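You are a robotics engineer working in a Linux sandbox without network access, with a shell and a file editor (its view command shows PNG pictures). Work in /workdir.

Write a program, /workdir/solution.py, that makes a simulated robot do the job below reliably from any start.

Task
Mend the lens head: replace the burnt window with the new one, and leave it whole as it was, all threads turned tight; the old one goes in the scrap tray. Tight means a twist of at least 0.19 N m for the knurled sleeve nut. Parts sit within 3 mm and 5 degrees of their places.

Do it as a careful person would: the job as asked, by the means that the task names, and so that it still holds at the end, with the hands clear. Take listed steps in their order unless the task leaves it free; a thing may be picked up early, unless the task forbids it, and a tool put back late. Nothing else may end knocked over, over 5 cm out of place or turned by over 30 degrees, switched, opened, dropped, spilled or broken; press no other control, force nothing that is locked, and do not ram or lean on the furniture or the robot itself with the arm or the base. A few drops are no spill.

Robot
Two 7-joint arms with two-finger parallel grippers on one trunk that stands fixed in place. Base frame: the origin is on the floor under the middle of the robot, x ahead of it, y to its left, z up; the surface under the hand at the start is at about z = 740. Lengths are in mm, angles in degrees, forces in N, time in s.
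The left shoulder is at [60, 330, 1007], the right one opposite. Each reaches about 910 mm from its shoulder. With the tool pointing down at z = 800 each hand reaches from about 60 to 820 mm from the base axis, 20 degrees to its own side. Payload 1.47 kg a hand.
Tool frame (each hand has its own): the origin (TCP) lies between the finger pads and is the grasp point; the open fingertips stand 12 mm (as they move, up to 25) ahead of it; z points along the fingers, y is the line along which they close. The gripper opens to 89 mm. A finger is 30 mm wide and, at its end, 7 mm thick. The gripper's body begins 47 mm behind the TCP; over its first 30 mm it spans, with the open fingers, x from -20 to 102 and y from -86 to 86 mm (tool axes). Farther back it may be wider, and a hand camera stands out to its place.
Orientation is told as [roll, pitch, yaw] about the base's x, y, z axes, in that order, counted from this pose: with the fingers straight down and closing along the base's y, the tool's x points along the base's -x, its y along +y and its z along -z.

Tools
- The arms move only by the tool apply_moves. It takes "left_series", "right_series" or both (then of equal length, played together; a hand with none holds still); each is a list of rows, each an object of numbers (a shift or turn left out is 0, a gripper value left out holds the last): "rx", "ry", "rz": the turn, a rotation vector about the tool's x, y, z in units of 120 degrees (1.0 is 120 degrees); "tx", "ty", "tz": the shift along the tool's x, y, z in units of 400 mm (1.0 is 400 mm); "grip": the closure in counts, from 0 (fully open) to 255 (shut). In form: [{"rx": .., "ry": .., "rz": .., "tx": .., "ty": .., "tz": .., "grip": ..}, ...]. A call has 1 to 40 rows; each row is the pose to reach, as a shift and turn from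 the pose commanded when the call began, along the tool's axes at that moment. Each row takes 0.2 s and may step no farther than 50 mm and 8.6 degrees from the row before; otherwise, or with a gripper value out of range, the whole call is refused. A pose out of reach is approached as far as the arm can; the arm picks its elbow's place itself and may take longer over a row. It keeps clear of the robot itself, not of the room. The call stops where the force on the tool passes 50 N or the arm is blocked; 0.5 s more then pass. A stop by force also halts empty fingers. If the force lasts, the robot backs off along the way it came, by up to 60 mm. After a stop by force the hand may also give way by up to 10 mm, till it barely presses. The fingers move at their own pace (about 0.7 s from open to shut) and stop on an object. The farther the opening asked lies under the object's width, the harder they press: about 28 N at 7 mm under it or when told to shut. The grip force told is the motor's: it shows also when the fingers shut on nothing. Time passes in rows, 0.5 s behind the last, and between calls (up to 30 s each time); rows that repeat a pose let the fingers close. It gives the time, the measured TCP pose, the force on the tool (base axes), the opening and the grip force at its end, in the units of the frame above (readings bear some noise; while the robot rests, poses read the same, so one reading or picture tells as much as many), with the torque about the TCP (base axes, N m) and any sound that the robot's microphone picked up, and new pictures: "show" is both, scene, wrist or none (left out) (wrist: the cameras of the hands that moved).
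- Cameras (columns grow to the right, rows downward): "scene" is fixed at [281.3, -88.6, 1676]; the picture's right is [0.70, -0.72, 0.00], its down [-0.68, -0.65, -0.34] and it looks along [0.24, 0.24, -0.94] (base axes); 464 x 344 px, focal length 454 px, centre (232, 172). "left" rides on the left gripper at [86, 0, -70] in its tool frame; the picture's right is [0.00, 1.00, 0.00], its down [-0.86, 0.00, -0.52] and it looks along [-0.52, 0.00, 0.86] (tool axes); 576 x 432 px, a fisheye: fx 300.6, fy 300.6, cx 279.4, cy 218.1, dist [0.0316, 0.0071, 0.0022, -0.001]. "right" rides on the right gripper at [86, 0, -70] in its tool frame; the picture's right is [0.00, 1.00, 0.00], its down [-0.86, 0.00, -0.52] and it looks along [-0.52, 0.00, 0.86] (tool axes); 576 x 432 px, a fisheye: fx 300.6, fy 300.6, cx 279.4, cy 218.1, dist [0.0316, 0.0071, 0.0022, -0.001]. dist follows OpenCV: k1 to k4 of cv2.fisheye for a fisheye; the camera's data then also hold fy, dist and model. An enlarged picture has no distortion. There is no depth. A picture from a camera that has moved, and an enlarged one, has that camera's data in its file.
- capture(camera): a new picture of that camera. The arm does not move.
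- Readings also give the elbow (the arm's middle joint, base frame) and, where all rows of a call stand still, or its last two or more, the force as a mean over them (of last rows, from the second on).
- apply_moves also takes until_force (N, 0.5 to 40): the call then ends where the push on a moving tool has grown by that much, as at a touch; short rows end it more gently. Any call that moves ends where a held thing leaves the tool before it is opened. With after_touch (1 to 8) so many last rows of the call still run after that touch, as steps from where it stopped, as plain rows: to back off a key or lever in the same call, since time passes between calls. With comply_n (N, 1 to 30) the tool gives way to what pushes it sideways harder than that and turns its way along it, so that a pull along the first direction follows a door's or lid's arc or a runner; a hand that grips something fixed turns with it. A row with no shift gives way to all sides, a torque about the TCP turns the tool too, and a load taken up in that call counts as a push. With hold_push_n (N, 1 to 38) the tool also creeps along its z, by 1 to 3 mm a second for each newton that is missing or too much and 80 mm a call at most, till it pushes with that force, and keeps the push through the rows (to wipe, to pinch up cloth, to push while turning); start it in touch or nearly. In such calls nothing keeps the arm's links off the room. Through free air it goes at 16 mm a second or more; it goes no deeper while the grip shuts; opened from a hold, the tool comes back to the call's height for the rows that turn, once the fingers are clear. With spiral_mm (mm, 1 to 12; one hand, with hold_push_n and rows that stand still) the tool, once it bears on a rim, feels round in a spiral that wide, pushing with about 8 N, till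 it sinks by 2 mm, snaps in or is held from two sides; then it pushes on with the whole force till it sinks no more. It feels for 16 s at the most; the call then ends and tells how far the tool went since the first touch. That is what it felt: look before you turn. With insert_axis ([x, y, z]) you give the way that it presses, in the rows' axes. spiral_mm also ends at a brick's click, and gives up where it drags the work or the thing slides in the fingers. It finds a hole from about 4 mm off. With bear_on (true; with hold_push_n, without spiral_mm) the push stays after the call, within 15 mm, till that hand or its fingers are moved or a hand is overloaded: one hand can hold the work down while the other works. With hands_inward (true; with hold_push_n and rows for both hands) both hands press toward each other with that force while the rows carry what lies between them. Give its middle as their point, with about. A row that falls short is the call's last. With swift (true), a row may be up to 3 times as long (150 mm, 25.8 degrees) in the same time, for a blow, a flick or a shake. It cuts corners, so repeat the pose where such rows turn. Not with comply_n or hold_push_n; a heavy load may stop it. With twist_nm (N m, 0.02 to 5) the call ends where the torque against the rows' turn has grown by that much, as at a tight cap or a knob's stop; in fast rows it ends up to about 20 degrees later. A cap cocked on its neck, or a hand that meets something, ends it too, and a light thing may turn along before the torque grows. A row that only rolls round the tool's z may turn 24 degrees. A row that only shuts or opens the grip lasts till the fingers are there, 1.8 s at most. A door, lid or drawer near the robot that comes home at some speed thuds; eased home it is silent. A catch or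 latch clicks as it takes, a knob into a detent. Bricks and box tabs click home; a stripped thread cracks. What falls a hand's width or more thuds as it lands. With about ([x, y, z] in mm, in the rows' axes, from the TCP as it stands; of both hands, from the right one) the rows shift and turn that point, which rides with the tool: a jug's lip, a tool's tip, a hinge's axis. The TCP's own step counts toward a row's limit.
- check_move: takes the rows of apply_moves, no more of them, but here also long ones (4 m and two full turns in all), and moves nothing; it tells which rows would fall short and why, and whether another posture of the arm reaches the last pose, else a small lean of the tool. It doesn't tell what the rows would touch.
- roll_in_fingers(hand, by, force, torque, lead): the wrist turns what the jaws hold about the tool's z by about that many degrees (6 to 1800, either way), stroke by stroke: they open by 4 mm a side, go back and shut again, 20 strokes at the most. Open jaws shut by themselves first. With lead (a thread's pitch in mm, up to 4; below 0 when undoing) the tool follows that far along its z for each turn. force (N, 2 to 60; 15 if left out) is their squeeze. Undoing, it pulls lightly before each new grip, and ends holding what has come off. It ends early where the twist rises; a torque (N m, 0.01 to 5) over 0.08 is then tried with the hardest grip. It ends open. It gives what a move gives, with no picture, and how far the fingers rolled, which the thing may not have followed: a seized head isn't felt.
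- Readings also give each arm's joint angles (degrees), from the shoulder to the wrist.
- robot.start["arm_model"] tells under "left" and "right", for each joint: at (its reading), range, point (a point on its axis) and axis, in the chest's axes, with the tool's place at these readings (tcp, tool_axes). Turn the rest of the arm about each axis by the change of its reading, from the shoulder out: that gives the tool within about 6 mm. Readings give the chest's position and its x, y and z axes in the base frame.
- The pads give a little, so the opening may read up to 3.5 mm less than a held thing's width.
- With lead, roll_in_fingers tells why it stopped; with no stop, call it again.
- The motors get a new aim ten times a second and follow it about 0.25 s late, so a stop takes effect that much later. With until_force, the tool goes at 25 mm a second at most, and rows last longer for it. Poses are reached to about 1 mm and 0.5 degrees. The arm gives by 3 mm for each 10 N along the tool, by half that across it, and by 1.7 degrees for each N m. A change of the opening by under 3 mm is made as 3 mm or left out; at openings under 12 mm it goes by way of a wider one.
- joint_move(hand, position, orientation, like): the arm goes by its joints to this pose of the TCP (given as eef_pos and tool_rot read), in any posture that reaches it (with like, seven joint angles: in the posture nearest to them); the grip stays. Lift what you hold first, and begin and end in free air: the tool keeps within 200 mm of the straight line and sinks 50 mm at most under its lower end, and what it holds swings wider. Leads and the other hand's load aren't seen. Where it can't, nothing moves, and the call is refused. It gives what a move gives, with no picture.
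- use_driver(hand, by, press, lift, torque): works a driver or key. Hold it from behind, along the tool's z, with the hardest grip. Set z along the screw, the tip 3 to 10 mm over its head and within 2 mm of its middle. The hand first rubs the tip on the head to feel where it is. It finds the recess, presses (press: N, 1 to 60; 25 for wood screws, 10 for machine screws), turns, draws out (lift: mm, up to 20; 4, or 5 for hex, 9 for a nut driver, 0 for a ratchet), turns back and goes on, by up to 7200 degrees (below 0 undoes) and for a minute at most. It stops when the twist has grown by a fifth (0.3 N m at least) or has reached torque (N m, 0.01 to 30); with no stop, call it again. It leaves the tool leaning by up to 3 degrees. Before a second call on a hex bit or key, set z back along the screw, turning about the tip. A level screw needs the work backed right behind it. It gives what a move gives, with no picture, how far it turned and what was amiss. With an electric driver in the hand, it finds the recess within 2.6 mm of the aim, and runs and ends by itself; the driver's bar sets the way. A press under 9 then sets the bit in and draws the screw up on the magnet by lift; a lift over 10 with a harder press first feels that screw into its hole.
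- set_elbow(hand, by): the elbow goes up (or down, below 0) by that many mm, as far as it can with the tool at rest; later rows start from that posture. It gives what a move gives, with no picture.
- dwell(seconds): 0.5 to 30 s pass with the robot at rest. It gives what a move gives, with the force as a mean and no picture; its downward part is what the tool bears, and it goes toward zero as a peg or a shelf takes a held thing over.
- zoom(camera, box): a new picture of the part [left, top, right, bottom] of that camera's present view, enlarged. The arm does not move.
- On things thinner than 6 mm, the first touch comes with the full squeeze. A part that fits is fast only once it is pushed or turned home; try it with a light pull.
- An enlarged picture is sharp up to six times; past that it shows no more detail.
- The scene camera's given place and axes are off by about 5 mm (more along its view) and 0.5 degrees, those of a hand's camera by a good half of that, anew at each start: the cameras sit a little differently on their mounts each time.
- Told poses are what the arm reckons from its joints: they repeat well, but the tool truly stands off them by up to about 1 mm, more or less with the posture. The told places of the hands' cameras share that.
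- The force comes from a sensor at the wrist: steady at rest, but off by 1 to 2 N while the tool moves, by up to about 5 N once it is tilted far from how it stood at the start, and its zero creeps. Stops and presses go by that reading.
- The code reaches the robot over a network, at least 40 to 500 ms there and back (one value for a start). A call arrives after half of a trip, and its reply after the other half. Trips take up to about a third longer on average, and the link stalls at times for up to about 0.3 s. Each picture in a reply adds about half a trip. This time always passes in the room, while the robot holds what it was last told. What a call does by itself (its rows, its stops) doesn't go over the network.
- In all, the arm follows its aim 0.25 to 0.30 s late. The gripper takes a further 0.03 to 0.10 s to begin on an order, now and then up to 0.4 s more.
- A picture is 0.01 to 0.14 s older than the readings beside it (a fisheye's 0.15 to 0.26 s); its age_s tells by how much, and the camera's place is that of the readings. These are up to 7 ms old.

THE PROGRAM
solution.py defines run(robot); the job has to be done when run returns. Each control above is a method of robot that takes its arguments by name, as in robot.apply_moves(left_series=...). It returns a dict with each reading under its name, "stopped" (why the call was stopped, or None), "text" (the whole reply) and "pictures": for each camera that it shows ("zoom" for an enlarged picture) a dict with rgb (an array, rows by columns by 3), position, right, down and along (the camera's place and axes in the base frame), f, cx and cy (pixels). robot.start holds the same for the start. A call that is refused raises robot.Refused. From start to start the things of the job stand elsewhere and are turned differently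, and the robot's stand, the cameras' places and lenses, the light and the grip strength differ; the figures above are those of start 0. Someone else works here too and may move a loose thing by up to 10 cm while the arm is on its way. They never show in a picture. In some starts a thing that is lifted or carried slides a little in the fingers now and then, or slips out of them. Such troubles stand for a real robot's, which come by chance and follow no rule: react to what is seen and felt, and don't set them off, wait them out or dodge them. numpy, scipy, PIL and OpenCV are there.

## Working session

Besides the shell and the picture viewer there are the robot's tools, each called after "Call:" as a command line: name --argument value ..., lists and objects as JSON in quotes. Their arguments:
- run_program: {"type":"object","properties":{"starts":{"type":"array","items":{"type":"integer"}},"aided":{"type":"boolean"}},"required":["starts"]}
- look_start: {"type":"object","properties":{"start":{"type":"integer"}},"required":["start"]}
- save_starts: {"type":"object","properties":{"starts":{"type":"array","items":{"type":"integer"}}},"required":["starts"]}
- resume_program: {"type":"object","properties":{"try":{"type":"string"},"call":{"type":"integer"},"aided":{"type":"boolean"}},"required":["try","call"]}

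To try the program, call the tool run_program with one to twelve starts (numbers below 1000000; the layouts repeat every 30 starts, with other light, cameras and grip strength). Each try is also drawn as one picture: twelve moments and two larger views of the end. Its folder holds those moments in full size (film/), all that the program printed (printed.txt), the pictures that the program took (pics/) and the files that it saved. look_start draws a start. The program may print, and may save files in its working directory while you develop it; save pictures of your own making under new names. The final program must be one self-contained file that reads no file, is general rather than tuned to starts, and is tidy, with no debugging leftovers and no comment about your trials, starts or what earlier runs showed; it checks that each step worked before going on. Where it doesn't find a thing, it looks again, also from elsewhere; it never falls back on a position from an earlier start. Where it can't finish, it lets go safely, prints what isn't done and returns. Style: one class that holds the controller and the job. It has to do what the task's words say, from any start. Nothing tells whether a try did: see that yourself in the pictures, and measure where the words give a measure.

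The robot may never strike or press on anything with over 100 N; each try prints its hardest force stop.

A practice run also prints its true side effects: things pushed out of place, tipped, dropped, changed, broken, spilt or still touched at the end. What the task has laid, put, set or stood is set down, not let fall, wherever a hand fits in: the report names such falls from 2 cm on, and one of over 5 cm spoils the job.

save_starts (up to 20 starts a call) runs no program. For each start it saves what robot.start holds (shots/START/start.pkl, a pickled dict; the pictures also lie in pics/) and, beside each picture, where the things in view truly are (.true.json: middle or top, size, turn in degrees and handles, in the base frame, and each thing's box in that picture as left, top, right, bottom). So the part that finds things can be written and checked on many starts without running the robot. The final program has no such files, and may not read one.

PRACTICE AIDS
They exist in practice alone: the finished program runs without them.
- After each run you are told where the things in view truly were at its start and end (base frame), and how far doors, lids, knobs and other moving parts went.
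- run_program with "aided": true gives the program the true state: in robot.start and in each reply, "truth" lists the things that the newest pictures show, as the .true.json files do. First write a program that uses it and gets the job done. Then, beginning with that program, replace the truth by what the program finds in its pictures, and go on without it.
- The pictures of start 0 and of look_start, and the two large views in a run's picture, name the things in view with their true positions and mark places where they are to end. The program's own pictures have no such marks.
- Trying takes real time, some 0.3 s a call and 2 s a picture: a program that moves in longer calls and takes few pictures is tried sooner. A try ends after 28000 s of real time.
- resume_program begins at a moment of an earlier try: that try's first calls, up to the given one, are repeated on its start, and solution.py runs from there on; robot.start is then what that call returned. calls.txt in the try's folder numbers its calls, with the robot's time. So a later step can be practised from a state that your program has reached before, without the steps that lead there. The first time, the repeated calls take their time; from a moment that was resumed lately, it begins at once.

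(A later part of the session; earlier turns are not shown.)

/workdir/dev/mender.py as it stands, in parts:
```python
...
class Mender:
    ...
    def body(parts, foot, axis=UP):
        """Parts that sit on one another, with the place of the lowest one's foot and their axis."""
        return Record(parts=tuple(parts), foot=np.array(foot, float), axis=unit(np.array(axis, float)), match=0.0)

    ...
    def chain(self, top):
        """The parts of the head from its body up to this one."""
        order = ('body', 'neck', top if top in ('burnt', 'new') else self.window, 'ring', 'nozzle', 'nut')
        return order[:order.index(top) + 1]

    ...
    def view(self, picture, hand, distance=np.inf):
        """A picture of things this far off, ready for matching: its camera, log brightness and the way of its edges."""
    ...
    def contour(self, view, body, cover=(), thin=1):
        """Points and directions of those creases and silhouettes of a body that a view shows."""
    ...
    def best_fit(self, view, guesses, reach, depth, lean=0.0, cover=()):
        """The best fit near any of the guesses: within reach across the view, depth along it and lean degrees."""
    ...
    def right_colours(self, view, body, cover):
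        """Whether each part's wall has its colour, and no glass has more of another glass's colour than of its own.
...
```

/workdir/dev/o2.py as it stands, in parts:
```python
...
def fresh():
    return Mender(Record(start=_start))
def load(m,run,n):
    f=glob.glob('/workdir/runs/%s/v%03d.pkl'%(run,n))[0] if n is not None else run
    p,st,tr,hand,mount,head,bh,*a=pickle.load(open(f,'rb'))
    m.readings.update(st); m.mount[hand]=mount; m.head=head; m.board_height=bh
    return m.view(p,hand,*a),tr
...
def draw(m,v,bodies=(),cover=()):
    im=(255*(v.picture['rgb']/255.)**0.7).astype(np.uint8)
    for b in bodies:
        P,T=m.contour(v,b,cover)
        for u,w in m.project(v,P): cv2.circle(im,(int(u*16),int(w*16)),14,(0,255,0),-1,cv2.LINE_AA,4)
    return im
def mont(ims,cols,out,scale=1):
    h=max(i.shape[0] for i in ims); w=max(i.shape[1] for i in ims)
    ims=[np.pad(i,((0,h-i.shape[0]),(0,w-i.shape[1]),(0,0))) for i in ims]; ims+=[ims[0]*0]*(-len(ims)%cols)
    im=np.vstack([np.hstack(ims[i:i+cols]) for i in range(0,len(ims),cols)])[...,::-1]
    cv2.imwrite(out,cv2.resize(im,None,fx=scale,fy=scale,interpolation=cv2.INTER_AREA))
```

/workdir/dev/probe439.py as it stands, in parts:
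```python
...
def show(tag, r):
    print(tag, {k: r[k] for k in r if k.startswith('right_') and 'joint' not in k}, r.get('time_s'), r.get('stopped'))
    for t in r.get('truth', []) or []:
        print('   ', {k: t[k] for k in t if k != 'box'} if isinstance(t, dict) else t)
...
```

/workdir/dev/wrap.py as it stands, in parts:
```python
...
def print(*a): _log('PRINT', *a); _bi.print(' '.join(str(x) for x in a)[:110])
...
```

Call:
run_program --starts '[7030,7031,7032,7033,7034,7035,7036,7037,7038,7039,7040,7041]'

```text
start 7030: the program ran to its end; ended at 366 s after 231 calls; force stops 0; side effects: none; picture: runs/054_start7030/film.png
truly, at the start (base frame, mm): new window middle [493.0, -86.0, 761.0], turned 121.0 degrees; copper nozzle middle [517.0, 80.0, 868.0], turned -90.0 degrees; knurled sleeve nut middle [517.0, 80.0, 840.0], turned -90.0 degrees; scrap tray top [527.0, 325.0, 756.0], turned -90.0 degrees; scrap tray middle [527.0, 325.0, 766.0], turned -90.0 degrees; lens head middle [517.0, 80.0, 791.0], turned -90.0 degrees; teal kit board middle [482.0, 80.0, 746.0], turned -90.0 degrees
truly, at the end (base frame, mm): copper nozzle middle [517.0, 79.0, 868.0], turned -109.0 degrees; knurled sleeve nut middle [517.0, 80.0, 840.0], turned -70.0 degrees; burnt window middle [528.0, 323.0, 765.0], turned -90.0 degrees; scrap tray top [527.0, 325.0, 756.0], turned -90.0 degrees; scrap tray middle [527.0, 325.0, 766.0], turned -90.0 degrees
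The lens head is mended.

start 7031: the program ran to its end; ended at 398 s after 254 calls; force stops 0; side effects: none; picture: runs/054_start7031/film.png
truly, at the start (base frame, mm): new window middle [487.0, -205.0, 761.0], turned 18.0 degrees; copper nozzle middle [517.0, -70.0, 868.0], turned -90.0 degrees; knurled sleeve nut middle [517.0, -70.0, 840.0], turned -90.0 degrees; scrap tray top [527.0, 175.0, 756.0], turned -90.0 degrees; lens head middle [517.0, -70.0, 791.0], turned -90.0 degrees; teal kit board middle [482.0, -70.0, 746.0], turned -90.0 degrees; scrap tray middle [527.0, 175.0, 766.0], turned -90.0 degrees; lens head leaflet middle [754.0, -50.0, 873.0], turned -80.0 degrees
truly, at the end (base frame, mm): copper nozzle middle [517.0, -70.0, 868.0], turned -120.0 degrees; knurled sleeve nut middle [518.0, -70.0, 840.0], turned -57.0 degrees; burnt window middle [529.0, 174.0, 765.0], turned -90.0 degrees; scrap tray top [527.0, 175.0, 756.0], turned -90.0 degrees; scrap tray middle [527.0, 175.0, 766.0], turned -90.0 degrees
Taking stock again: the right hand was stopped: stopped in row 6 (right hand): the held thing left the tool; the commanded pose is now the measured one
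The lens head is mended.

start 7032: the program ran to its end; ended at 655 s after 367 calls; force stops 0; side effects: none; picture: runs/054_start7032/film.png
truly, at the start (base frame, mm): new window middle [506.0, -263.0, 761.0], turned -161.0 degrees; copper nozzle middle [567.0, -20.0, 868.0], turned -90.0 degrees; knurled sleeve nut middle [567.0, -20.0, 840.0], turned -90.0 degrees; scrap tray top [577.0, 225.0, 756.0], turned -90.0 degrees; lens head middle [567.0, -20.0, 791.0], turned -90.0 degrees; teal kit board middle [532.0, -20.0, 746.0], turned -90.0 degrees; scrap tray middle [577.0, 225.0, 766.0], turned -90.0 degrees
truly, at the end (base frame, mm): copper nozzle middle [566.0, -20.0, 868.0], turned -90.0 degrees; knurled sleeve nut middle [567.0, -20.0, 840.0], turned -154.0 degrees; burnt window middle [576.0, 223.0, 765.0], turned -89.0 degrees; scrap tray top [577.0, 225.0, 756.0], turned -90.0 degrees; scrap tray middle [577.0, 225.0, 766.0], turned -90.0 degrees
Taking stock again: the right hand was stopped: stopped in row 8 (right hand): the held thing left the tool; the commanded pose is now the measured one
Taking stock again: the sleeve nut is not where it was
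Taking stock again: the right hand was stopped: stopped in row 7 (right hand): the held thing left the tool; the commanded pose is now the measured one
The lens head is mended.

start 7033: the program ran to its end; ended at 383 s after 257 calls; force stops 0; side effects: none; picture: runs/054_start7033/film.png
truly, at the start (base frame, mm): new window middle [435.0, -159.0, 761.0], turned -77.0 degrees; copper nozzle middle [517.0, -20.0, 868.0], turned -90.0 degrees; knurled sleeve nut middle [517.0, -20.0, 840.0], turned -90.0 degrees; scrap tray top [527.0, 225.0, 756.0], turned -90.0 degrees; lens head middle [517.0, -20.0, 791.0], turned -90.0 degrees; teal kit board middle [482.0, -20.0, 746.0], turned -90.0 degrees; scrap tray middle [527.0, 225.0, 766.0], turned -90.0 degrees
truly, at the end (base frame, mm): copper nozzle middle [517.0, -21.0, 868.0], turned -100.0 degrees; knurled sleeve nut middle [517.0, -20.0, 840.0], turned -60.0 degrees; burnt window middle [529.0, 223.0, 765.0], turned -90.0 degrees; scrap tray top [527.0, 225.0, 756.0], turned -90.0 degrees; scrap tray middle [527.0, 225.0, 766.0], turned -90.0 degrees
Taking stock again: the new window is not where it was
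The lens head is mended.

start 7034: the program ran to its end; ended at 425 s after 229 calls; force stops 0; side effects: none; picture: runs/054_start7034/film.png
truly, at the start (base frame, mm): new window middle [412.0, -381.0, 761.0], turned -46.0 degrees; copper nozzle middle [467.0, -120.0, 868.0], turned -90.0 degrees; knurled sleeve nut middle [467.0, -120.0, 840.0], turned -90.0 degrees; scrap tray top [477.0, 125.0, 756.0], turned -90.0 degrees; scrap tray middle [477.0, 125.0, 766.0], turned -90.0 degrees; lens head middle [467.0, -120.0, 791.0], turned -90.0 degrees; teal kit board middle [432.0, -120.0, 746.0], turned -90.0 degrees; blue t-shirt middle [644.0, -621.0, 786.0], its own corners (two of the hem, then the upper outer ends) [[686.0, -523.0, 742.0], [668.0, -555.0, 741.0], [604.0, -524.0, 771.0], [618.0, -525.0, 744.0]], the middle of its top edge [622.0, -679.0, 819.0], 12% lying open; lens head leaflet middle [754.0, -105.0, 873.0], turned -84.0 degrees
truly, at the end (base frame, mm): air ring middle [467.0, -120.0, 847.0], turned -90.0 degrees; copper nozzle middle [467.0, -120.0, 868.0], turned -90.0 degrees; knurled sleeve nut middle [467.0, -120.0, 840.0], turned -52.0 degrees; burnt window middle [478.0, 123.0, 765.0], turned -83.0 degrees; scrap tray top [477.0, 125.0, 756.0], turned -90.0 degrees; lens head middle [467.0, -120.0, 791.0], turned -90.0 degrees; teal kit board middle [432.0, -120.0, 746.0], turned -90.0 degrees; scrap tray middle [477.0, 125.0, 766.0], turned -90.0 degrees
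The lens head is mended.

start 7035: the program ran to its end; ended at 369 s after 235 calls; force stops 0; side effects: none; picture: runs/054_start7035/film.png
truly, at the start (base frame, mm): new window middle [491.0, -226.0, 761.0], turned 12.0 degrees; copper nozzle middle [517.0, -20.0, 868.0], turned -90.0 degrees; knurled sleeve nut middle [517.0, -20.0, 840.0], turned -90.0 degrees; scrap tray top [527.0, 225.0, 756.0], turned -90.0 degrees; scrap tray middle [527.0, 225.0, 766.0], turned -90.0 degrees; lens head middle [517.0, -20.0, 791.0], turned -90.0 degrees; teal kit board middle [482.0, -20.0, 746.0], turned -90.0 degrees
truly, at the end (base frame, mm): copper nozzle middle [517.0, -20.0, 868.0], turned -108.0 degrees; knurled sleeve nut middle [517.0, -19.0, 840.0], turned -39.0 degrees; burnt window middle [528.0, 225.0, 765.0], turned -90.0 degrees; scrap tray top [527.0, 225.0, 756.0], turned -90.0 degrees; scrap tray middle [527.0, 225.0, 766.0], turned -90.0 degrees
The lens head is mended.

start 7036: the program ran to its end; ended at 395 s after 258 calls; force stops 0; side effects: none; picture: runs/054_start7036/film.png
truly, at the start (base frame, mm): new window middle [522.0, -188.0, 761.0], turned -95.0 degrees; copper nozzle middle [517.0, -70.0, 868.0], turned -90.0 degrees; knurled sleeve nut middle [517.0, -70.0, 840.0], turned -90.0 degrees; scrap tray top [527.0, 175.0, 756.0], turned -90.0 degrees; scrap tray middle [527.0, 175.0, 766.0], turned -90.0 degrees; lens head middle [517.0, -70.0, 791.0], turned -90.0 degrees; teal kit board middle [482.0, -70.0, 746.0], turned -90.0 degrees
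truly, at the end (base frame, mm): copper nozzle middle [516.0, -70.0, 868.0], turned -90.0 degrees; knurled sleeve nut middle [516.0, -70.0, 840.0], turned -55.0 degrees; burnt window middle [527.0, 174.0, 765.0], turned -82.0 degrees; scrap tray top [527.0, 175.0, 756.0], turned -90.0 degrees; scrap tray middle [527.0, 175.0, 766.0], turned -90.0 degrees
Taking stock again: the new window is not where it was
The lens head is mended.

start 7037: the program ran to its end; ended at 374 s after 229 calls; force stops 0; side effects: none; picture: runs/054_start7037/film.png
truly, at the start (base frame, mm): new window middle [449.0, -155.0, 761.0], turned 99.0 degrees; copper nozzle middle [467.0, 80.0, 868.0], turned -90.0 degrees; knurled sleeve nut middle [467.0, 80.0, 840.0], turned -90.0 degrees; scrap tray top [477.0, 325.0, 756.0], turned -90.0 degrees; lens head middle [467.0, 80.0, 791.0], turned -90.0 degrees; teal kit board middle [432.0, 80.0, 746.0], turned -90.0 degrees; scrap tray middle [477.0, 325.0, 766.0], turned -90.0 degrees
truly, at the end (base frame, mm): copper nozzle middle [467.0, 80.0, 868.0], turned -90.0 degrees; knurled sleeve nut middle [467.0, 80.0, 840.0], turned -68.0 degrees; burnt window middle [479.0, 324.0, 765.0], turned -90.0 degrees; scrap tray top [477.0, 325.0, 756.0], turned -90.0 degrees; scrap tray middle [477.0, 325.0, 766.0], turned -90.0 degrees; blue t-shirt middle [643.0, -421.0, 786.0], its own corners (two of the hem, then the upper outer ends) [[686.0, -323.0, 742.0], [667.0, -355.0, 741.0], [603.0, -324.0, 771.0], [617.0, -325.0, 744.0]], the middle of its top edge [622.0, -480.0, 819.0], 12% lying open; lens head middle [467.0, 80.0, 791.0], turned -90.0 degrees; teal kit board middle [432.0, 80.0, 746.0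], turned -90.0 degrees
The lens head is mended.

start 7038: the program ran to its end; ended at 396 s after 227 calls; force stops 0; side effects: none; picture: runs/054_start7038/film.png
truly, at the start (base frame, mm): new window middle [398.0, -198.0, 761.0], turned -174.0 degrees; copper nozzle middle [417.0, 30.0, 868.0], turned -90.0 degrees; knurled sleeve nut middle [417.0, 30.0, 840.0], turned -90.0 degrees; scrap tray top [427.0, 275.0, 756.0], turned -90.0 degrees; scrap tray middle [427.0, 275.0, 766.0], turned -90.0 degrees; lens head middle [417.0, 30.0, 791.0], turned -90.0 degrees; teal kit board middle [382.0, 30.0, 746.0], turned -90.0 degrees; lens head leaflet middle [632.0, -5.0, 873.0], turned -91.0 degrees
truly, at the end (base frame, mm): copper nozzle middle [417.0, 31.0, 868.0], turned -108.0 degrees; knurled sleeve nut middle [417.0, 30.0, 840.0], turned -66.0 degrees; burnt window middle [427.0, 274.0, 765.0], turned -89.0 degrees; scrap tray top [427.0, 275.0, 756.0], turned -90.0 degrees; scrap tray middle [427.0, 275.0, 766.0], turned -90.0 degrees; blue t-shirt middle [593.0, -471.0, 786.0], its own corners (two of the hem, then the upper outer ends) [[636.0, -373.0, 742.0], [618.0, -405.0, 741.0], [554.0, -374.0, 771.0], [568.0, -375.0, 744.0]], the middle of its top edge [572.0, -529.0, 819.0], 12% lying open
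The lens head is mended.

start 7039: the program ran to its end; ended at 411 s after 263 calls; force stops 0; side effects: none; picture: runs/054_start7039/film.png
truly, at the start (base frame, mm): new window middle [418.0, -367.0, 761.0], turned 93.0 degrees; copper nozzle middle [417.0, -70.0, 868.0], turned -90.0 degrees; knurled sleeve nut middle [417.0, -70.0, 840.0], turned -90.0 degrees; scrap tray top [427.0, 175.0, 756.0], turned -90.0 degrees; scrap tray middle [427.0, 175.0, 766.0], turned -90.0 degrees; lens head middle [417.0, -70.0, 791.0], turned -90.0 degrees; teal kit board middle [382.0, -70.0, 746.0], turned -90.0 degrees; lens head leaflet middle [696.0, -98.0, 873.0], turned -98.0 degrees
truly, at the end (base frame, mm): copper nozzle middle [417.0, -70.0, 868.0], turned -91.0 degrees; knurled sleeve nut middle [417.0, -70.0, 840.0], turned -91.0 degrees; burnt window middle [428.0, 175.0, 765.0], turned -90.0 degrees; scrap tray top [427.0, 175.0, 756.0], turned -90.0 degrees; scrap tray middle [427.0, 175.0, 766.0], turned -90.0 degrees; blue t-shirt middle [593.0, -571.0, 786.0], its own corners (two of the hem, then the upper outer ends) [[636.0, -473.0, 742.0], [617.0, -505.0, 741.0], [553.0, -474.0, 771.0], [567.0, -475.0, 744.0]], the middle of its top edge [572.0, -630.0, 819.0], 12% lying open; lens head middle [417.0, -70.0, 791.0], turned -90.0 degrees; teal kit board middle [382.0, -70.0, 746.0], turned -90.0 degrees
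Taking stock again: the right hand was stopped: stopped in row 2 (right hand): the held thing left the tool; the commanded pose is now the measured one
The lens head is mended.

start 7040: the program ran to its end; ended at 442 s after 227 calls; force stops 0; side effects: none; picture: runs/054_start7040/film.png
truly, at the start (base frame, mm): new window middle [440.0, -355.0, 761.0], turned -38.0 degrees; copper nozzle middle [417.0, -70.0, 868.0], turned -90.0 degrees; knurled sleeve nut middle [417.0, -70.0, 840.0], turned -90.0 degrees; scrap tray top [427.0, 175.0, 756.0], turned -90.0 degrees; scrap tray middle [427.0, 175.0, 766.0], turned -90.0 degrees; lens head middle [417.0, -70.0, 791.0], turned -90.0 degrees; teal kit board middle [382.0, -70.0, 746.0], turned -90.0 degrees; lens head leaflet middle [669.0, -129.0, 873.0], turned -94.0 degrees
truly, at the end (base frame, mm): copper nozzle middle [418.0, -70.0, 868.0], turned -90.0 degrees; knurled sleeve nut middle [417.0, -70.0, 840.0], turned -68.0 degrees; burnt window middle [428.0, 173.0, 765.0], turned -91.0 degrees; scrap tray top [427.0, 175.0, 756.0], turned -90.0 degrees; scrap tray middle [427.0, 175.0, 766.0], turned -90.0 degrees; blue t-shirt middle [594.0, -571.0, 786.0], its own corners (two of the hem, then the upper outer ends) [[636.0, -473.0, 742.0], [618.0, -505.0, 741.0], [554.0, -474.0, 771.0], [568.0, -475.0, 744.0]], the middle of its top edge [572.0, -629.0, 819.0], 12% lying open; lens head middle [417.0, -70.0, 791.0], turned -90.0 degrees; teal kit board middle [382.0, -70.0, 746.0], turned -90.0 degrees
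The lens head is mended.

start 7041: the program ran to its end; ended at 353 s after 231 calls; force stops 0; side effects: none; picture: runs/054_start7041/film.png
truly, at the start (base frame, mm): new window middle [575.0, -183.0, 761.0], turned -26.0 degrees; copper nozzle middle [517.0, -20.0, 868.0], turned -90.0 degrees; knurled sleeve nut middle [517.0, -20.0, 840.0], turned -90.0 degrees; scrap tray top [527.0, 225.0, 756.0], turned -90.0 degrees; scrap tray middle [527.0, 225.0, 766.0], turned -90.0 degrees; lens head middle [517.0, -20.0, 791.0], turned -90.0 degrees; teal kit board middle [482.0, -20.0, 746.0], turned -90.0 degrees
truly, at the end (base frame, mm): copper nozzle middle [516.0, -19.0, 868.0], turned -91.0 degrees; knurled sleeve nut middle [517.0, -20.0, 840.0], turned -40.0 degrees; burnt window middle [528.0, 223.0, 765.0], turned -90.0 degrees; scrap tray top [527.0, 225.0, 756.0], turned -90.0 degrees; scrap tray middle [527.0, 225.0, 766.0], turned -90.0 degrees
The lens head is mended.
```

View /workdir/runs/054_start7032/film.png

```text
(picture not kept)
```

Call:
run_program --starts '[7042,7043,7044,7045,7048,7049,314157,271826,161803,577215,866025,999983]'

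```text
start 7042: the program ran to its end; ended at 355 s after 246 calls; force stops 0; side effects: none; picture: runs/055_start7042/film.png
truly, at the start (base frame, mm): new window middle [432.0, -322.0, 761.0], turned 65.0 degrees; copper nozzle middle [417.0, -20.0, 868.0], turned -90.0 degrees; knurled sleeve nut middle [417.0, -20.0, 840.0], turned -90.0 degrees; scrap tray top [427.0, 225.0, 756.0], turned -90.0 degrees; lens head middle [417.0, -20.0, 791.0], turned -90.0 degrees; teal kit board middle [382.0, -20.0, 746.0], turned -90.0 degrees; lens head leaflet middle [681.0, -10.0, 873.0], turned -89.0 degrees; scrap tray middle [427.0, 225.0, 766.0], turned -90.0 degrees
truly, at the end (base frame, mm): air ring middle [418.0, -20.0, 847.0], turned -89.0 degrees; copper nozzle middle [418.0, -20.0, 868.0], turned -89.0 degrees; knurled sleeve nut middle [417.0, -20.0, 840.0], turned -70.0 degrees; burnt window middle [427.0, 223.0, 765.0], turned -86.0 degrees; scrap tray top [427.0, 225.0, 756.0], turned -90.0 degrees; scrap tray middle [427.0, 225.0, 766.0], turned -90.0 degrees; blue t-shirt middle [593.0, -521.0, 786.0], its own corners (two of the hem, then the upper outer ends) [[636.0, -423.0, 742.0], [618.0, -455.0, 741.0], [554.0, -424.0, 771.0], [568.0, -425.0, 744.0]], the middle of its top edge [572.0, -579.0, 819.0], 12% lying open
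The lens head is mended.

start 7043: the program ran to its end; ended at 376 s after 277 calls; force stops 0; side effects: none; picture: runs/055_start7043/film.png
truly, at the start (base frame, mm): new window middle [362.0, -178.0, 761.0], turned -137.0 degrees; copper nozzle middle [417.0, -20.0, 868.0], turned -90.0 degrees; knurled sleeve nut middle [417.0, -20.0, 840.0], turned -90.0 degrees; scrap tray top [427.0, 225.0, 756.0], turned -90.0 degrees; lens head middle [417.0, -20.0, 791.0], turned -90.0 degrees; scrap tray middle [427.0, 225.0, 766.0], turned -90.0 degrees; teal kit board middle [382.0, -20.0, 746.0], turned -90.0 degrees; lens head leaflet middle [720.0, 17.0, 873.0], turned -81.0 degrees
truly, at the end (base frame, mm): air ring middle [417.0, -20.0, 847.0], turned -90.0 degrees; copper nozzle middle [417.0, -20.0, 868.0], turned -91.0 degrees; knurled sleeve nut middle [417.0, -20.0, 840.0], turned -89.0 degrees; burnt window middle [428.0, 224.0, 765.0], turned -89.0 degrees; scrap tray top [427.0, 225.0, 756.0], turned -90.0 degrees; scrap tray middle [427.0, 225.0, 766.0], turned -90.0 degrees; blue t-shirt middle [593.0, -521.0, 786.0], its own corners (two of the hem, then the upper outer ends) [[636.0, -423.0, 742.0], [618.0, -455.0, 741.0], [554.0, -424.0, 771.0], [568.0, -425.0, 744.0]], the middle of its top edge [572.0, -579.0, 819.0], 12% lying open
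Taking stock again: the right hand was stopped: stopped in row 2 (right hand): the held thing left the tool; the commanded pose is now the measured one
The lens head is mended.

start 7044: the program ran to its end; ended at 377 s after 234 calls; force stops 0; side effects: none; picture: runs/055_start7044/film.png
truly, at the start (base frame, mm): new window middle [336.0, -146.0, 761.0], turned -147.0 degrees; copper nozzle middle [417.0, -20.0, 868.0], turned -90.0 degrees; knurled sleeve nut middle [417.0, -20.0, 840.0], turned -90.0 degrees; scrap tray top [427.0, 225.0, 756.0], turned -90.0 degrees; scrap tray middle [427.0, 225.0, 766.0], turned -90.0 degrees; lens head middle [417.0, -20.0, 791.0], turned -90.0 degrees; teal kit board middle [382.0, -20.0, 746.0], turned -90.0 degrees; lens head leaflet middle [689.0, 20.0, 873.0], turned -101.0 degrees
truly, at the end (base frame, mm): air ring middle [418.0, -19.0, 847.0], turned -121.0 degrees; copper nozzle middle [418.0, -19.0, 868.0], turned -121.0 degrees; knurled sleeve nut middle [418.0, -19.0, 840.0], turned -69.0 degrees; burnt window middle [427.0, 225.0, 765.0], turned -89.0 degrees; scrap tray top [427.0, 225.0, 756.0], turned -90.0 degrees; scrap tray middle [427.0, 225.0, 766.0], turned -90.0 degrees; blue t-shirt middle [593.0, -521.0, 786.0], its own corners (two of the hem, then the upper outer ends) [[636.0, -423.0, 742.0], [618.0, -455.0, 741.0], [554.0, -424.0, 771.0], [568.0, -425.0, 744.0]], the middle of its top edge [572.0, -579.0, 819.0], 12% lying open
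The lens head is mended.

start 7045: the program ran to its end; ended at 381 s after 234 calls; force stops 0; side effects: none; picture: runs/055_start7045/film.png
truly, at the start (base frame, mm): new window middle [405.0, -131.0, 761.0], turned 65.0 degrees; copper nozzle middle [467.0, -20.0, 868.0], turned -90.0 degrees; knurled sleeve nut middle [467.0, -20.0, 840.0], turned -90.0 degrees; scrap tray top [477.0, 225.0, 756.0], turned -90.0 degrees; lens head middle [467.0, -20.0, 791.0], turned -90.0 degrees; scrap tray middle [477.0, 225.0, 766.0], turned -90.0 degrees; teal kit board middle [432.0, -20.0, 746.0], turned -90.0 degrees; lens head leaflet middle [722.0, -25.0, 873.0], turned -98.0 degrees
truly, at the end (base frame, mm): air ring middle [467.0, -19.0, 847.0], turned -109.0 degrees; copper nozzle middle [467.0, -19.0, 868.0], turned -109.0 degrees; knurled sleeve nut middle [468.0, -20.0, 840.0], turned -47.0 degrees; burnt window middle [478.0, 222.0, 765.0], turned -90.0 degrees; scrap tray top [477.0, 225.0, 756.0], turned -90.0 degrees; scrap tray middle [477.0, 225.0, 766.0], turned -90.0 degrees; blue t-shirt middle [643.0, -521.0, 786.0], its own corners (two of the hem, then the upper outer ends) [[686.0, -423.0, 742.0], [668.0, -455.0, 741.0], [604.0, -424.0, 771.0], [618.0, -425.0, 744.0]], the middle of its top edge [622.0, -579.0, 819.0], 12% lying open
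The lens head is mended.

start 7048: the program ran to its end; ended at 354 s after 227 calls; force stops 0; side effects: none; picture: runs/055_start7048/film.png
truly, at the start (base frame, mm): new window middle [470.0, -138.0, 761.0], turned 79.0 degrees; copper nozzle middle [567.0, -70.0, 868.0], turned -90.0 degrees; knurled sleeve nut middle [567.0, -70.0, 840.0], turned -90.0 degrees; scrap tray top [577.0, 175.0, 756.0], turned -90.0 degrees; lens head middle [567.0, -70.0, 791.0], turned -90.0 degrees; teal kit board middle [532.0, -70.0, 746.0], turned -90.0 degrees; scrap tray middle [577.0, 175.0, 766.0], turned -90.0 degrees
truly, at the end (base frame, mm): copper nozzle middle [567.0, -70.0, 868.0], turned -90.0 degrees; knurled sleeve nut middle [567.0, -70.0, 840.0], turned -39.0 degrees; burnt window middle [578.0, 174.0, 765.0], turned -90.0 degrees; scrap tray top [577.0, 175.0, 756.0], turned -90.0 degrees; scrap tray middle [577.0, 175.0, 766.0], turned -90.0 degrees
The lens head is mended.

start 7049: the program ran to its end; ended at 344 s after 233 calls; force stops 0; side effects: none; picture: runs/055_start7049/film.png
truly, at the start (base frame, mm): new window middle [464.0, -340.0, 761.0], turned 32.0 degrees; copper nozzle middle [417.0, -70.0, 868.0], turned -90.0 degrees; knurled sleeve nut middle [417.0, -70.0, 840.0], turned -90.0 degrees; scrap tray top [427.0, 175.0, 756.0], turned -90.0 degrees; scrap tray middle [427.0, 175.0, 766.0], turned -90.0 degrees; lens head leaflet middle [667.0, -60.0, 873.0], turned -77.0 degrees; lens head middle [417.0, -70.0, 791.0], turned -90.0 degrees; teal kit board middle [382.0, -70.0, 746.0], turned -90.0 degrees
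truly, at the end (base frame, mm): air ring middle [418.0, -70.0, 847.0], turned -105.0 degrees; copper nozzle middle [418.0, -70.0, 868.0], turned -106.0 degrees; knurled sleeve nut middle [417.0, -70.0, 840.0], turned -71.0 degrees; burnt window middle [429.0, 175.0, 765.0], turned -90.0 degrees; scrap tray top [427.0, 175.0, 756.0], turned -90.0 degrees; scrap tray middle [427.0, 175.0, 766.0], turned -90.0 degrees; blue t-shirt middle [594.0, -571.0, 786.0], its own corners (two of the hem, then the upper outer ends) [[636.0, -473.0, 742.0], [618.0, -505.0, 741.0], [554.0, -474.0, 771.0], [568.0, -475.0, 744.0]], the middle of its top edge [572.0, -629.0, 819.0], 12% lying open; lens head middle [417.0, -70.0, 791.0], turned -90.0 degrees; teal kit board middle [382.0, -70.0, 746.0], turned -90.0 degrees
The lens head is mended.

start 314157: the program ran to its end; ended at 432 s after 234 calls; force stops 0; side effects: none; picture: runs/055_start314157/film.png
truly, at the start (base frame, mm): new window middle [499.0, -195.0, 761.0], turned -72.0 degrees; copper nozzle middle [417.0, -20.0, 868.0], turned -90.0 degrees; knurled sleeve nut middle [417.0, -20.0, 840.0], turned -90.0 degrees; scrap tray top [427.0, 225.0, 756.0], turned -90.0 degrees; scrap tray middle [427.0, 225.0, 766.0], turned -90.0 degrees; lens head middle [417.0, -20.0, 791.0], turned -90.0 degrees; teal kit board middle [382.0, -20.0, 746.0], turned -90.0 degrees; lens head leaflet middle [656.0, 20.0, 873.0], turned -94.0 degrees
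truly, at the end (base frame, mm): air ring middle [417.0, -20.0, 847.0], turned -120.0 degrees; copper nozzle middle [417.0, -20.0, 868.0], turned -120.0 degrees; knurled sleeve nut middle [416.0, -21.0, 840.0], turned -70.0 degrees; burnt window middle [427.0, 223.0, 765.0], turned -80.0 degrees; scrap tray top [427.0, 225.0, 756.0], turned -90.0 degrees; scrap tray middle [427.0, 225.0, 766.0], turned -90.0 degrees; blue t-shirt middle [593.0, -521.0, 786.0], its own corners (two of the hem, then the upper outer ends) [[636.0, -423.0, 742.0], [617.0, -455.0, 741.0], [553.0, -424.0, 771.0], [567.0, -425.0, 744.0]], the middle of its top edge [572.0, -580.0, 819.0], 12% lying open
The lens head is mended.

start 271826: the program ran to its end; ended at 672 s after 654 calls; force stops 0; side effects: none; picture: runs/055_start271826/film.png
truly, at the start (base frame, mm): new window middle [545.0, -426.0, 761.0], turned -164.0 degrees; copper nozzle middle [517.0, -120.0, 868.0], turned -90.0 degrees; knurled sleeve nut middle [517.0, -120.0, 840.0], turned -90.0 degrees; scrap tray top [527.0, 125.0, 756.0], turned -90.0 degrees; scrap tray middle [527.0, 125.0, 766.0], turned -90.0 degrees; lens head middle [517.0, -120.0, 791.0], turned -90.0 degrees; teal kit board middle [482.0, -120.0, 746.0], turned -90.0 degrees; lens head leaflet middle [759.0, -182.0, 873.0], turned -92.0 degrees
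truly, at the end (base frame, mm): new window middle [545.0, -426.0, 761.0], turned -164.0 degrees; air ring middle [409.0, -22.0, 761.0], turned -120.0 degrees; copper nozzle middle [409.0, -22.0, 782.0], turned -120.0 degrees; knurled sleeve nut middle [409.0, -121.0, 777.0], turned -45.0 degrees; burnt window middle [517.0, -120.0, 834.0], turned -86.0 degrees; scrap tray top [527.0, 125.0, 756.0], turned -90.0 degrees; lens head middle [517.0, -120.0, 791.0], turned -90.0 degrees; teal kit board middle [482.0, -120.0, 746.0], turned -90.0 degrees; scrap tray middle [527.0, 125.0, 766.0], turned -90.0 degrees
Taking stock again: the left hand was stopped: stopped in row 2 (left hand): the held thing left the tool; the commanded pose is now the measured one
Taking stock again: the lens head is not to be seen
Taking stock again: the lens head is not to be seen
Taking stock again: the lens head is not to be seen
Taking stock again: the lens head is not to be seen
Not done: the burnt window is not in the scrap tray; the new window is not in the head; the head is not whole; the sleeve nut is not tightened on the new window

start 161803: the program ran to its end; ended at 342 s after 238 calls; force stops 0; side effects: none; picture: runs/055_start161803/film.png
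truly, at the start (base frame, mm): new window middle [435.0, -159.0, 761.0], turned -77.0 degrees; copper nozzle middle [517.0, -20.0, 868.0], turned -90.0 degrees; knurled sleeve nut middle [517.0, -20.0, 840.0], turned -90.0 degrees; scrap tray top [527.0, 225.0, 756.0], turned -90.0 degrees; scrap tray middle [527.0, 225.0, 766.0], turned -90.0 degrees; lens head middle [517.0, -20.0, 791.0], turned -90.0 degrees; teal kit board middle [482.0, -20.0, 746.0], turned -90.0 degrees
truly, at the end (base frame, mm): copper nozzle middle [517.0, -20.0, 868.0], turned -71.0 degrees; knurled sleeve nut middle [517.0, -20.0, 840.0], turned -39.0 degrees; burnt window middle [529.0, 223.0, 765.0], turned -87.0 degrees; scrap tray top [527.0, 225.0, 756.0], turned -90.0 degrees; scrap tray middle [527.0, 225.0, 766.0], turned -90.0 degrees
The lens head is mended.

start 577215: the program ran to its end; ended at 416 s after 261 calls; force stops 0; side effects: none; picture: runs/055_start577215/film.png
truly, at the start (base frame, mm): new window middle [491.0, -226.0, 761.0], turned 12.0 degrees; copper nozzle middle [517.0, -20.0, 868.0], turned -90.0 degrees; knurled sleeve nut middle [517.0, -20.0, 840.0], turned -90.0 degrees; scrap tray top [527.0, 225.0, 756.0], turned -90.0 degrees; scrap tray middle [527.0, 225.0, 766.0], turned -90.0 degrees; lens head middle [517.0, -20.0, 791.0], turned -90.0 degrees; teal kit board middle [482.0, -20.0, 746.0], turned -90.0 degrees; lens head leaflet middle [787.0, 30.0, 873.0], turned -95.0 degrees
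truly, at the end (base frame, mm): copper nozzle middle [517.0, -21.0, 868.0], turned -111.0 degrees; knurled sleeve nut middle [517.0, -20.0, 840.0], turned -107.0 degrees; burnt window middle [527.0, 224.0, 765.0], turned -99.0 degrees; scrap tray top [527.0, 225.0, 756.0], turned -90.0 degrees; scrap tray middle [527.0, 225.0, 766.0], turned -90.0 degrees
Taking stock again: the right hand was stopped: stopped in row 6 (right hand): the held thing left the tool; the commanded pose is now the measured one
The lens head is mended.

start 866025: the program ran to its end; ended at 362 s after 228 calls; force stops 0; side effects: none; picture: runs/055_start866025/film.png
truly, at the start (base frame, mm): new window middle [491.0, -226.0, 761.0], turned 12.0 degrees; copper nozzle middle [517.0, -20.0, 868.0], turned -90.0 degrees; knurled sleeve nut middle [517.0, -20.0, 840.0], turned -90.0 degrees; scrap tray top [527.0, 225.0, 756.0], turned -90.0 degrees; lens head middle [517.0, -20.0, 791.0], turned -90.0 degrees; teal kit board middle [482.0, -20.0, 746.0], turned -90.0 degrees; scrap tray middle [527.0, 225.0, 766.0], turned -90.0 degrees
truly, at the end (base frame, mm): copper nozzle middle [517.0, -19.0, 868.0], turned -108.0 degrees; knurled sleeve nut middle [517.0, -19.0, 840.0], turned -36.0 degrees; burnt window middle [528.0, 225.0, 765.0], turned -88.0 degrees; scrap tray top [527.0, 225.0, 756.0], turned -90.0 degrees; scrap tray middle [527.0, 225.0, 766.0], turned -90.0 degrees
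The lens head is mended.

start 999983: the program ran to its end; ended at 368 s after 234 calls; force stops 0; side effects: none; picture: runs/055_start999983/film.png
truly, at the start (base frame, mm): new window middle [362.0, -178.0, 761.0], turned -137.0 degrees; copper nozzle middle [417.0, -20.0, 868.0], turned -90.0 degrees; knurled sleeve nut middle [417.0, -20.0, 840.0], turned -90.0 degrees; scrap tray top [427.0, 225.0, 756.0], turned -90.0 degrees; lens head middle [417.0, -20.0, 791.0], turned -90.0 degrees; scrap tray middle [427.0, 225.0, 766.0], turned -90.0 degrees; teal kit board middle [382.0, -20.0, 746.0], turned -90.0 degrees; lens head leaflet middle [720.0, 17.0, 873.0], turned -81.0 degrees
truly, at the end (base frame, mm): copper nozzle middle [418.0, -20.0, 868.0], turned -91.0 degrees; knurled sleeve nut middle [418.0, -19.0, 840.0], turned -67.0 degrees; burnt window middle [428.0, 224.0, 765.0], turned -90.0 degrees; scrap tray top [427.0, 225.0, 756.0], turned -90.0 degrees; scrap tray middle [427.0, 225.0, 766.0], turned -90.0 degrees; blue t-shirt middle [593.0, -521.0, 786.0], its own corners (two of the hem, then the upper outer ends) [[636.0, -423.0, 742.0], [618.0, -455.0, 741.0], [554.0, -424.0, 771.0], [568.0, -425.0, 744.0]], the middle of its top edge [572.0, -579.0, 819.0], 12% lying open
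The lens head is mended.
```

```bash
cd /workdir; sed -n '95,150p' runs/055_start271826/calls.txt | tr '\n' ';'; echo; ls runs/055_start271826/pics | head -120 | tr '\n' ' '
```

```text
95 172.2 s apply_moves;96 172.6 s zoom;97 173.3 s check_move;98 176.3 s apply_moves;99 177.7 s apply_moves;100 179.0 s apply_moves;101 180.2 s apply_moves;102 180.5 s zoom;103 181.1 s zoom;104 183.8 s apply_moves;105 185.7 s apply_moves;106 187.4 s apply_moves;107 189.0 s apply_moves;108 190.8 s dwell;109 192.0 s apply_moves;110 193.8 s apply_moves;111 195.3 s apply_moves;112 199.0 s apply_moves;113 200.2 s apply_moves;114 201.5 s apply_moves;115 205.1 s apply_moves;116 205.4 s zoom;117 206.9 s apply_moves;118 208.5 s apply_moves;119 210.3 s apply_moves;120 210.6 s capture;121 211.5 s zoom;122 212.1 s zoom;123 212.7 s zoom;124 213.3 s zoom;125 213.9 s zoom;126 214.6 s zoom;127 215.4 s zoom;128 216.1 s zoom;129 216.7 s zoom;130 217.5 s zoom;131 218.1 s zoom;132 218.9 s zoom;133 219.9 s zoom;134 220.7 s zoom;135 221.4 s zoom;136 222.2 s zoom;137 223.0 s zoom;138 223.8 s zoom;139 224.9 s zoom;140 225.7 s zoom;141 226.6 s zoom;142 227.3 s zoom;143 228.2 s zoom;144 229.0 s zoom;145 232.3 s apply_moves;146 232.6 s capture;147 233.4 s zoom;148 234.1 s zoom;149 234.7 s zoom;150 235.4 s zoom;
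000_left.json 000_left.png 000_right.json 000_right.png 000_scene.json 000_scene.png 007_right.json 007_right.png 008_zoom.json 008_zoom.png 011_zoom.json 011_zoom.png 014_zoom.json 014_zoom.png 016_zoom.json 016_zoom.png 027_zoom.json 027_zoom.png 029_right.json 029_right.png 030_zoom.json 030_zoom.png 036_zoom.json 036_zoom.png 037_zoom.json 037_zoom.png 077_zoom.json 077_zoom.png 084_zoom.json 084_zoom.png 093_zoom.json 093_zoom.png 094_zoom.json 094_zoom.png 104_zoom.json 104_zoom.png 111_zoom.json 111_zoom.png 116_left.json 116_left.png 117_zoom.json 117_zoom.png 119_zoom.json 119_zoom.png 122_zoom.json 122_zoom.png 128_zoom.json 128_zoom.png 129_zoom.json 129_zoom.png 145_zoom.json 145_zoom.png 149_right.json 149_right.png 150_zoom.json 150_zoom.png 151_zoom.json 151_zoom.png 152_zoom.json 152_zoom.png 153_zoom.json 153_zoom.png 154_zoom.json 154_zoom.png 155_zoom.json 155_zoom.png 156_zoom.json 156_zoom.png 157_zoom.json 157_zoom.png 159_zoom.json 159_zoom.png 160_zoom.json 160_zoom.png 161_zoom.json 161_zoom.png 162_zoom.json 162_zoom.png 163_zoom.json 163_zoom.png 164_zoom.json 164_zoom.png 165_zoom.json 165_zoom.png 166_zoom.json 166_zoom.png 167_zoom.json 167_zoom.png 168_zoom.json 168_zoom.png 169_zoom.json 169_zoom.png 170_zoom.json 170_zoom.png 171_zoom.json 171_zoom.png 172_zoom.json 172_zoom.png 173_zoom.json 173_zoom.png 175_zoom.json 175_zoom.png 177_right.json 177_right.png 178_zoom.json 178_zoom.png 179_zoom.json 179_zoom.png 180_zoom.json 180_zoom.png 181_zoom.json 181_zoom.png 182_zoom.json 182_zoom.png 183_zoom.json 183_zoom.png 184_zoom.json 184_zoom.png 185_zoom.json 185_zoom.png 
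```

View /workdir/runs/055_start271826/film.png

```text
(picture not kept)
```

```bash
cd /workdir; python - <<'EOF'
import cv2, numpy as np
d='runs/055_start271826/pics/'
ims=[cv2.resize(cv2.imread(d+f),(432,432)) if 'zoom' in f else cv2.imread(d+f) for f in ('027_zoom.png','145_zoom.png','150_zoom.png','149_right.png')]
for f in ('027_zoom.png','145_zoom.png'): print(cv2.imread(d+f).shape)
cv2.imwrite('pics/show.png',np.vstack([np.hstack(ims[:3]),np.pad(ims[3],((0,0),(0,1296-576),(0,0)))]))
EOF
cat runs/055_start271826/pics/145_zoom.json; cat runs/055_start271826/pics/027_zoom.json; cat runs/055_start271826/pics/149_right.json
```

```text
(576, 576, 3)
(576, 576, 3)
{"position": [475.1, -47.4, 1015.7], "right": [0.8682, 0.4961, 0.0028], "down": [0.4224, -0.7422, 0.5203], "along": [0.2602, -0.4505, -0.854], "f": 670.4, "cx": 288.8, "cy": 352.7, "age_s": 0.258}{"position": [443.0, -80.4, 1016.7], "right": [0.5001, 0.866, -0.0018], "down": [0.7413, -0.4271, 0.5178], "along": [0.4476, -0.2602, -0.8556], "f": 675.4, "cx": 280.7, "cy": 361.4, "age_s": 0.242}{"position": [355.9, -19.2, 1111.3], "right": [0.2594, 0.9657, 0.0007], "down": [0.8247, -0.2219, 0.5202], "along": [0.5026, -0.1343, -0.8541], "f": 300.6, "cx": 279.4, "cy": 218.1, "fy": 300.6, "dist": [0.0316, 0.0071, 0.0022, -0.001], "model": "fisheye", "age_s": 0.255}
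```

View /workdir/pics/show.png

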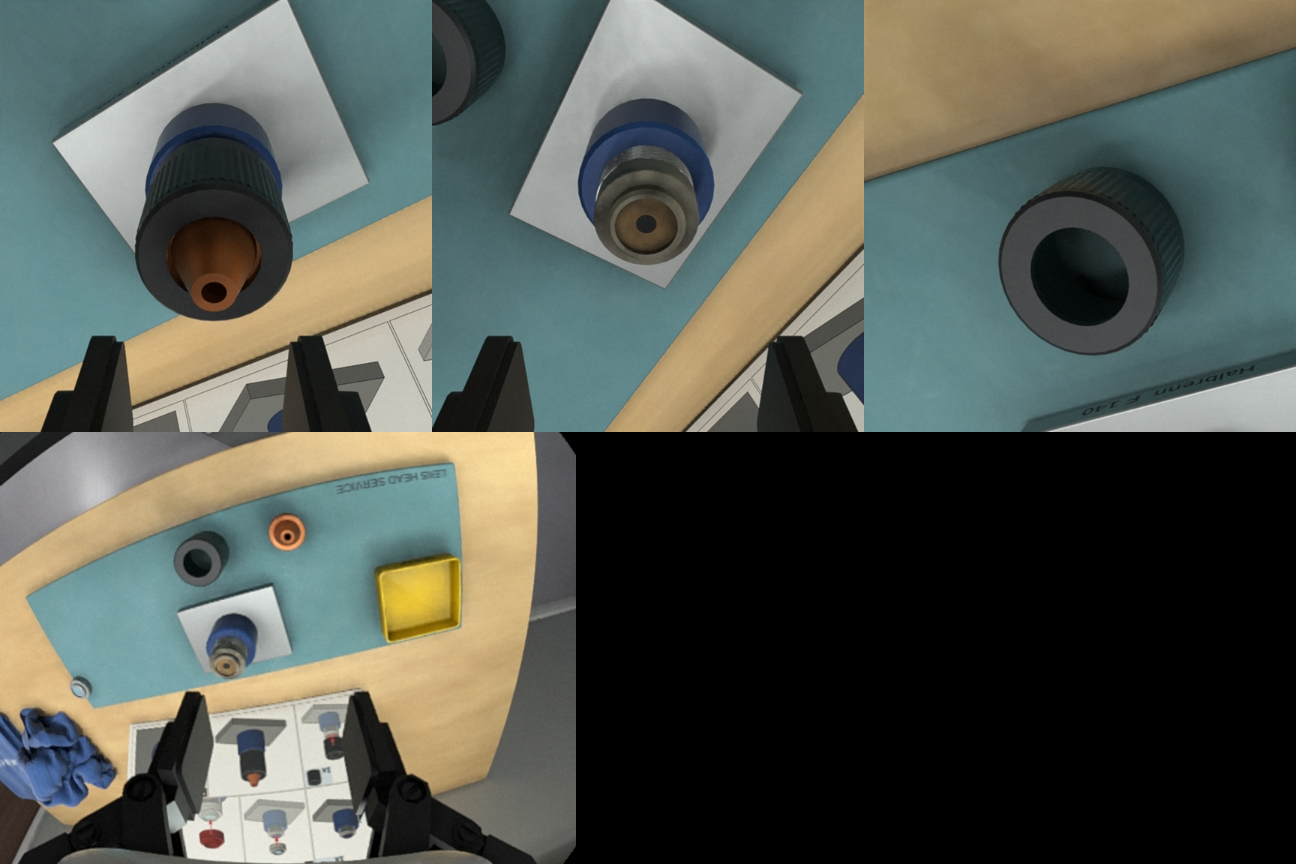

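```bash
cd /workdir/dev; cat > t31.py <<'EOF'
from o2 import *
import json
d='/workdir/runs/055_start271826/pics/'
def pic(n):
    p={k:(np.array(v) if isinstance(v,list) else v) for k,v in json.load(open(d+n+'.json')).items()}
    p['rgb']=cv2.imread(d+n+'.png')[...,::-1].copy(); return p
m=fresh(); m.head=np.array([517,-120,752.]); m.board_height=752.
m.readings.update({'right_eef_pos':[517,-120,947],'right_tool_rot':[0,0,-60],'right_finger_gap':70})
v=m.view(pic('145_zoom'),'right',190)
whole=m.body(m.chain('nut'),m.head)
ims=[]
for dx,dy,dz in [(0,0,0),(2,0,0),(0,2,0),(-2,0,0),(0,-2,0),(0,0,3),(0,0,-3),(3,3,0),(-3,-3,0),(3,-3,0),(-3,3,0)]:
    h=m.head+(dx,dy,dz); whole=m.body(m.chain('nut'),h)
    b=m.best_fit(v,[m.body(('body',),h)],14,8,0,[whole])
    print((dx,dy,dz),b.foot,round(b.match,2),m.right_colours(v,b,[whole]),len(m.contour(v,b,[whole])[0]))
    ims.append(draw(m,v,[b],[whole]))
mont(ims[:6],3,'/workdir/pics/show.png',0.7)
EOF
python t31.py
```

```text
(0, 0, 0) [ 517.6 -123.2  753.5] 0.95 True 74
(2, 0, 0) [ 517.6 -123.1  753.6] 0.96 True 119
(0, 2, 0) [ 517.7 -123.4  752.6] 0.35 True 58
(-2, 0, 0) [ 517.6 -123.1  753.6] 0.87 True 61
(0, -2, 0) [ 517.6 -123.1  753.7] 0.88 True 105
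(0, 0, 3) [ 518.2 -123.7  759.8] 0.86 True 66
(0, 0, -3) [ 517.6 -123.2  753.4] 0.95 True 74
(3, 3, 0) [ 517.7 -123.5  752.7] 0.98 True 91
(-3, -3, 0) [ 517.6 -123.2  753.7] 0.85 True 120
(3, -3, 0) [ 517.6 -123.2  753.5] 0.94 True 160
(-3, 3, 0) [ 517.5 -122.3  758.6] 0.0 True 23
```

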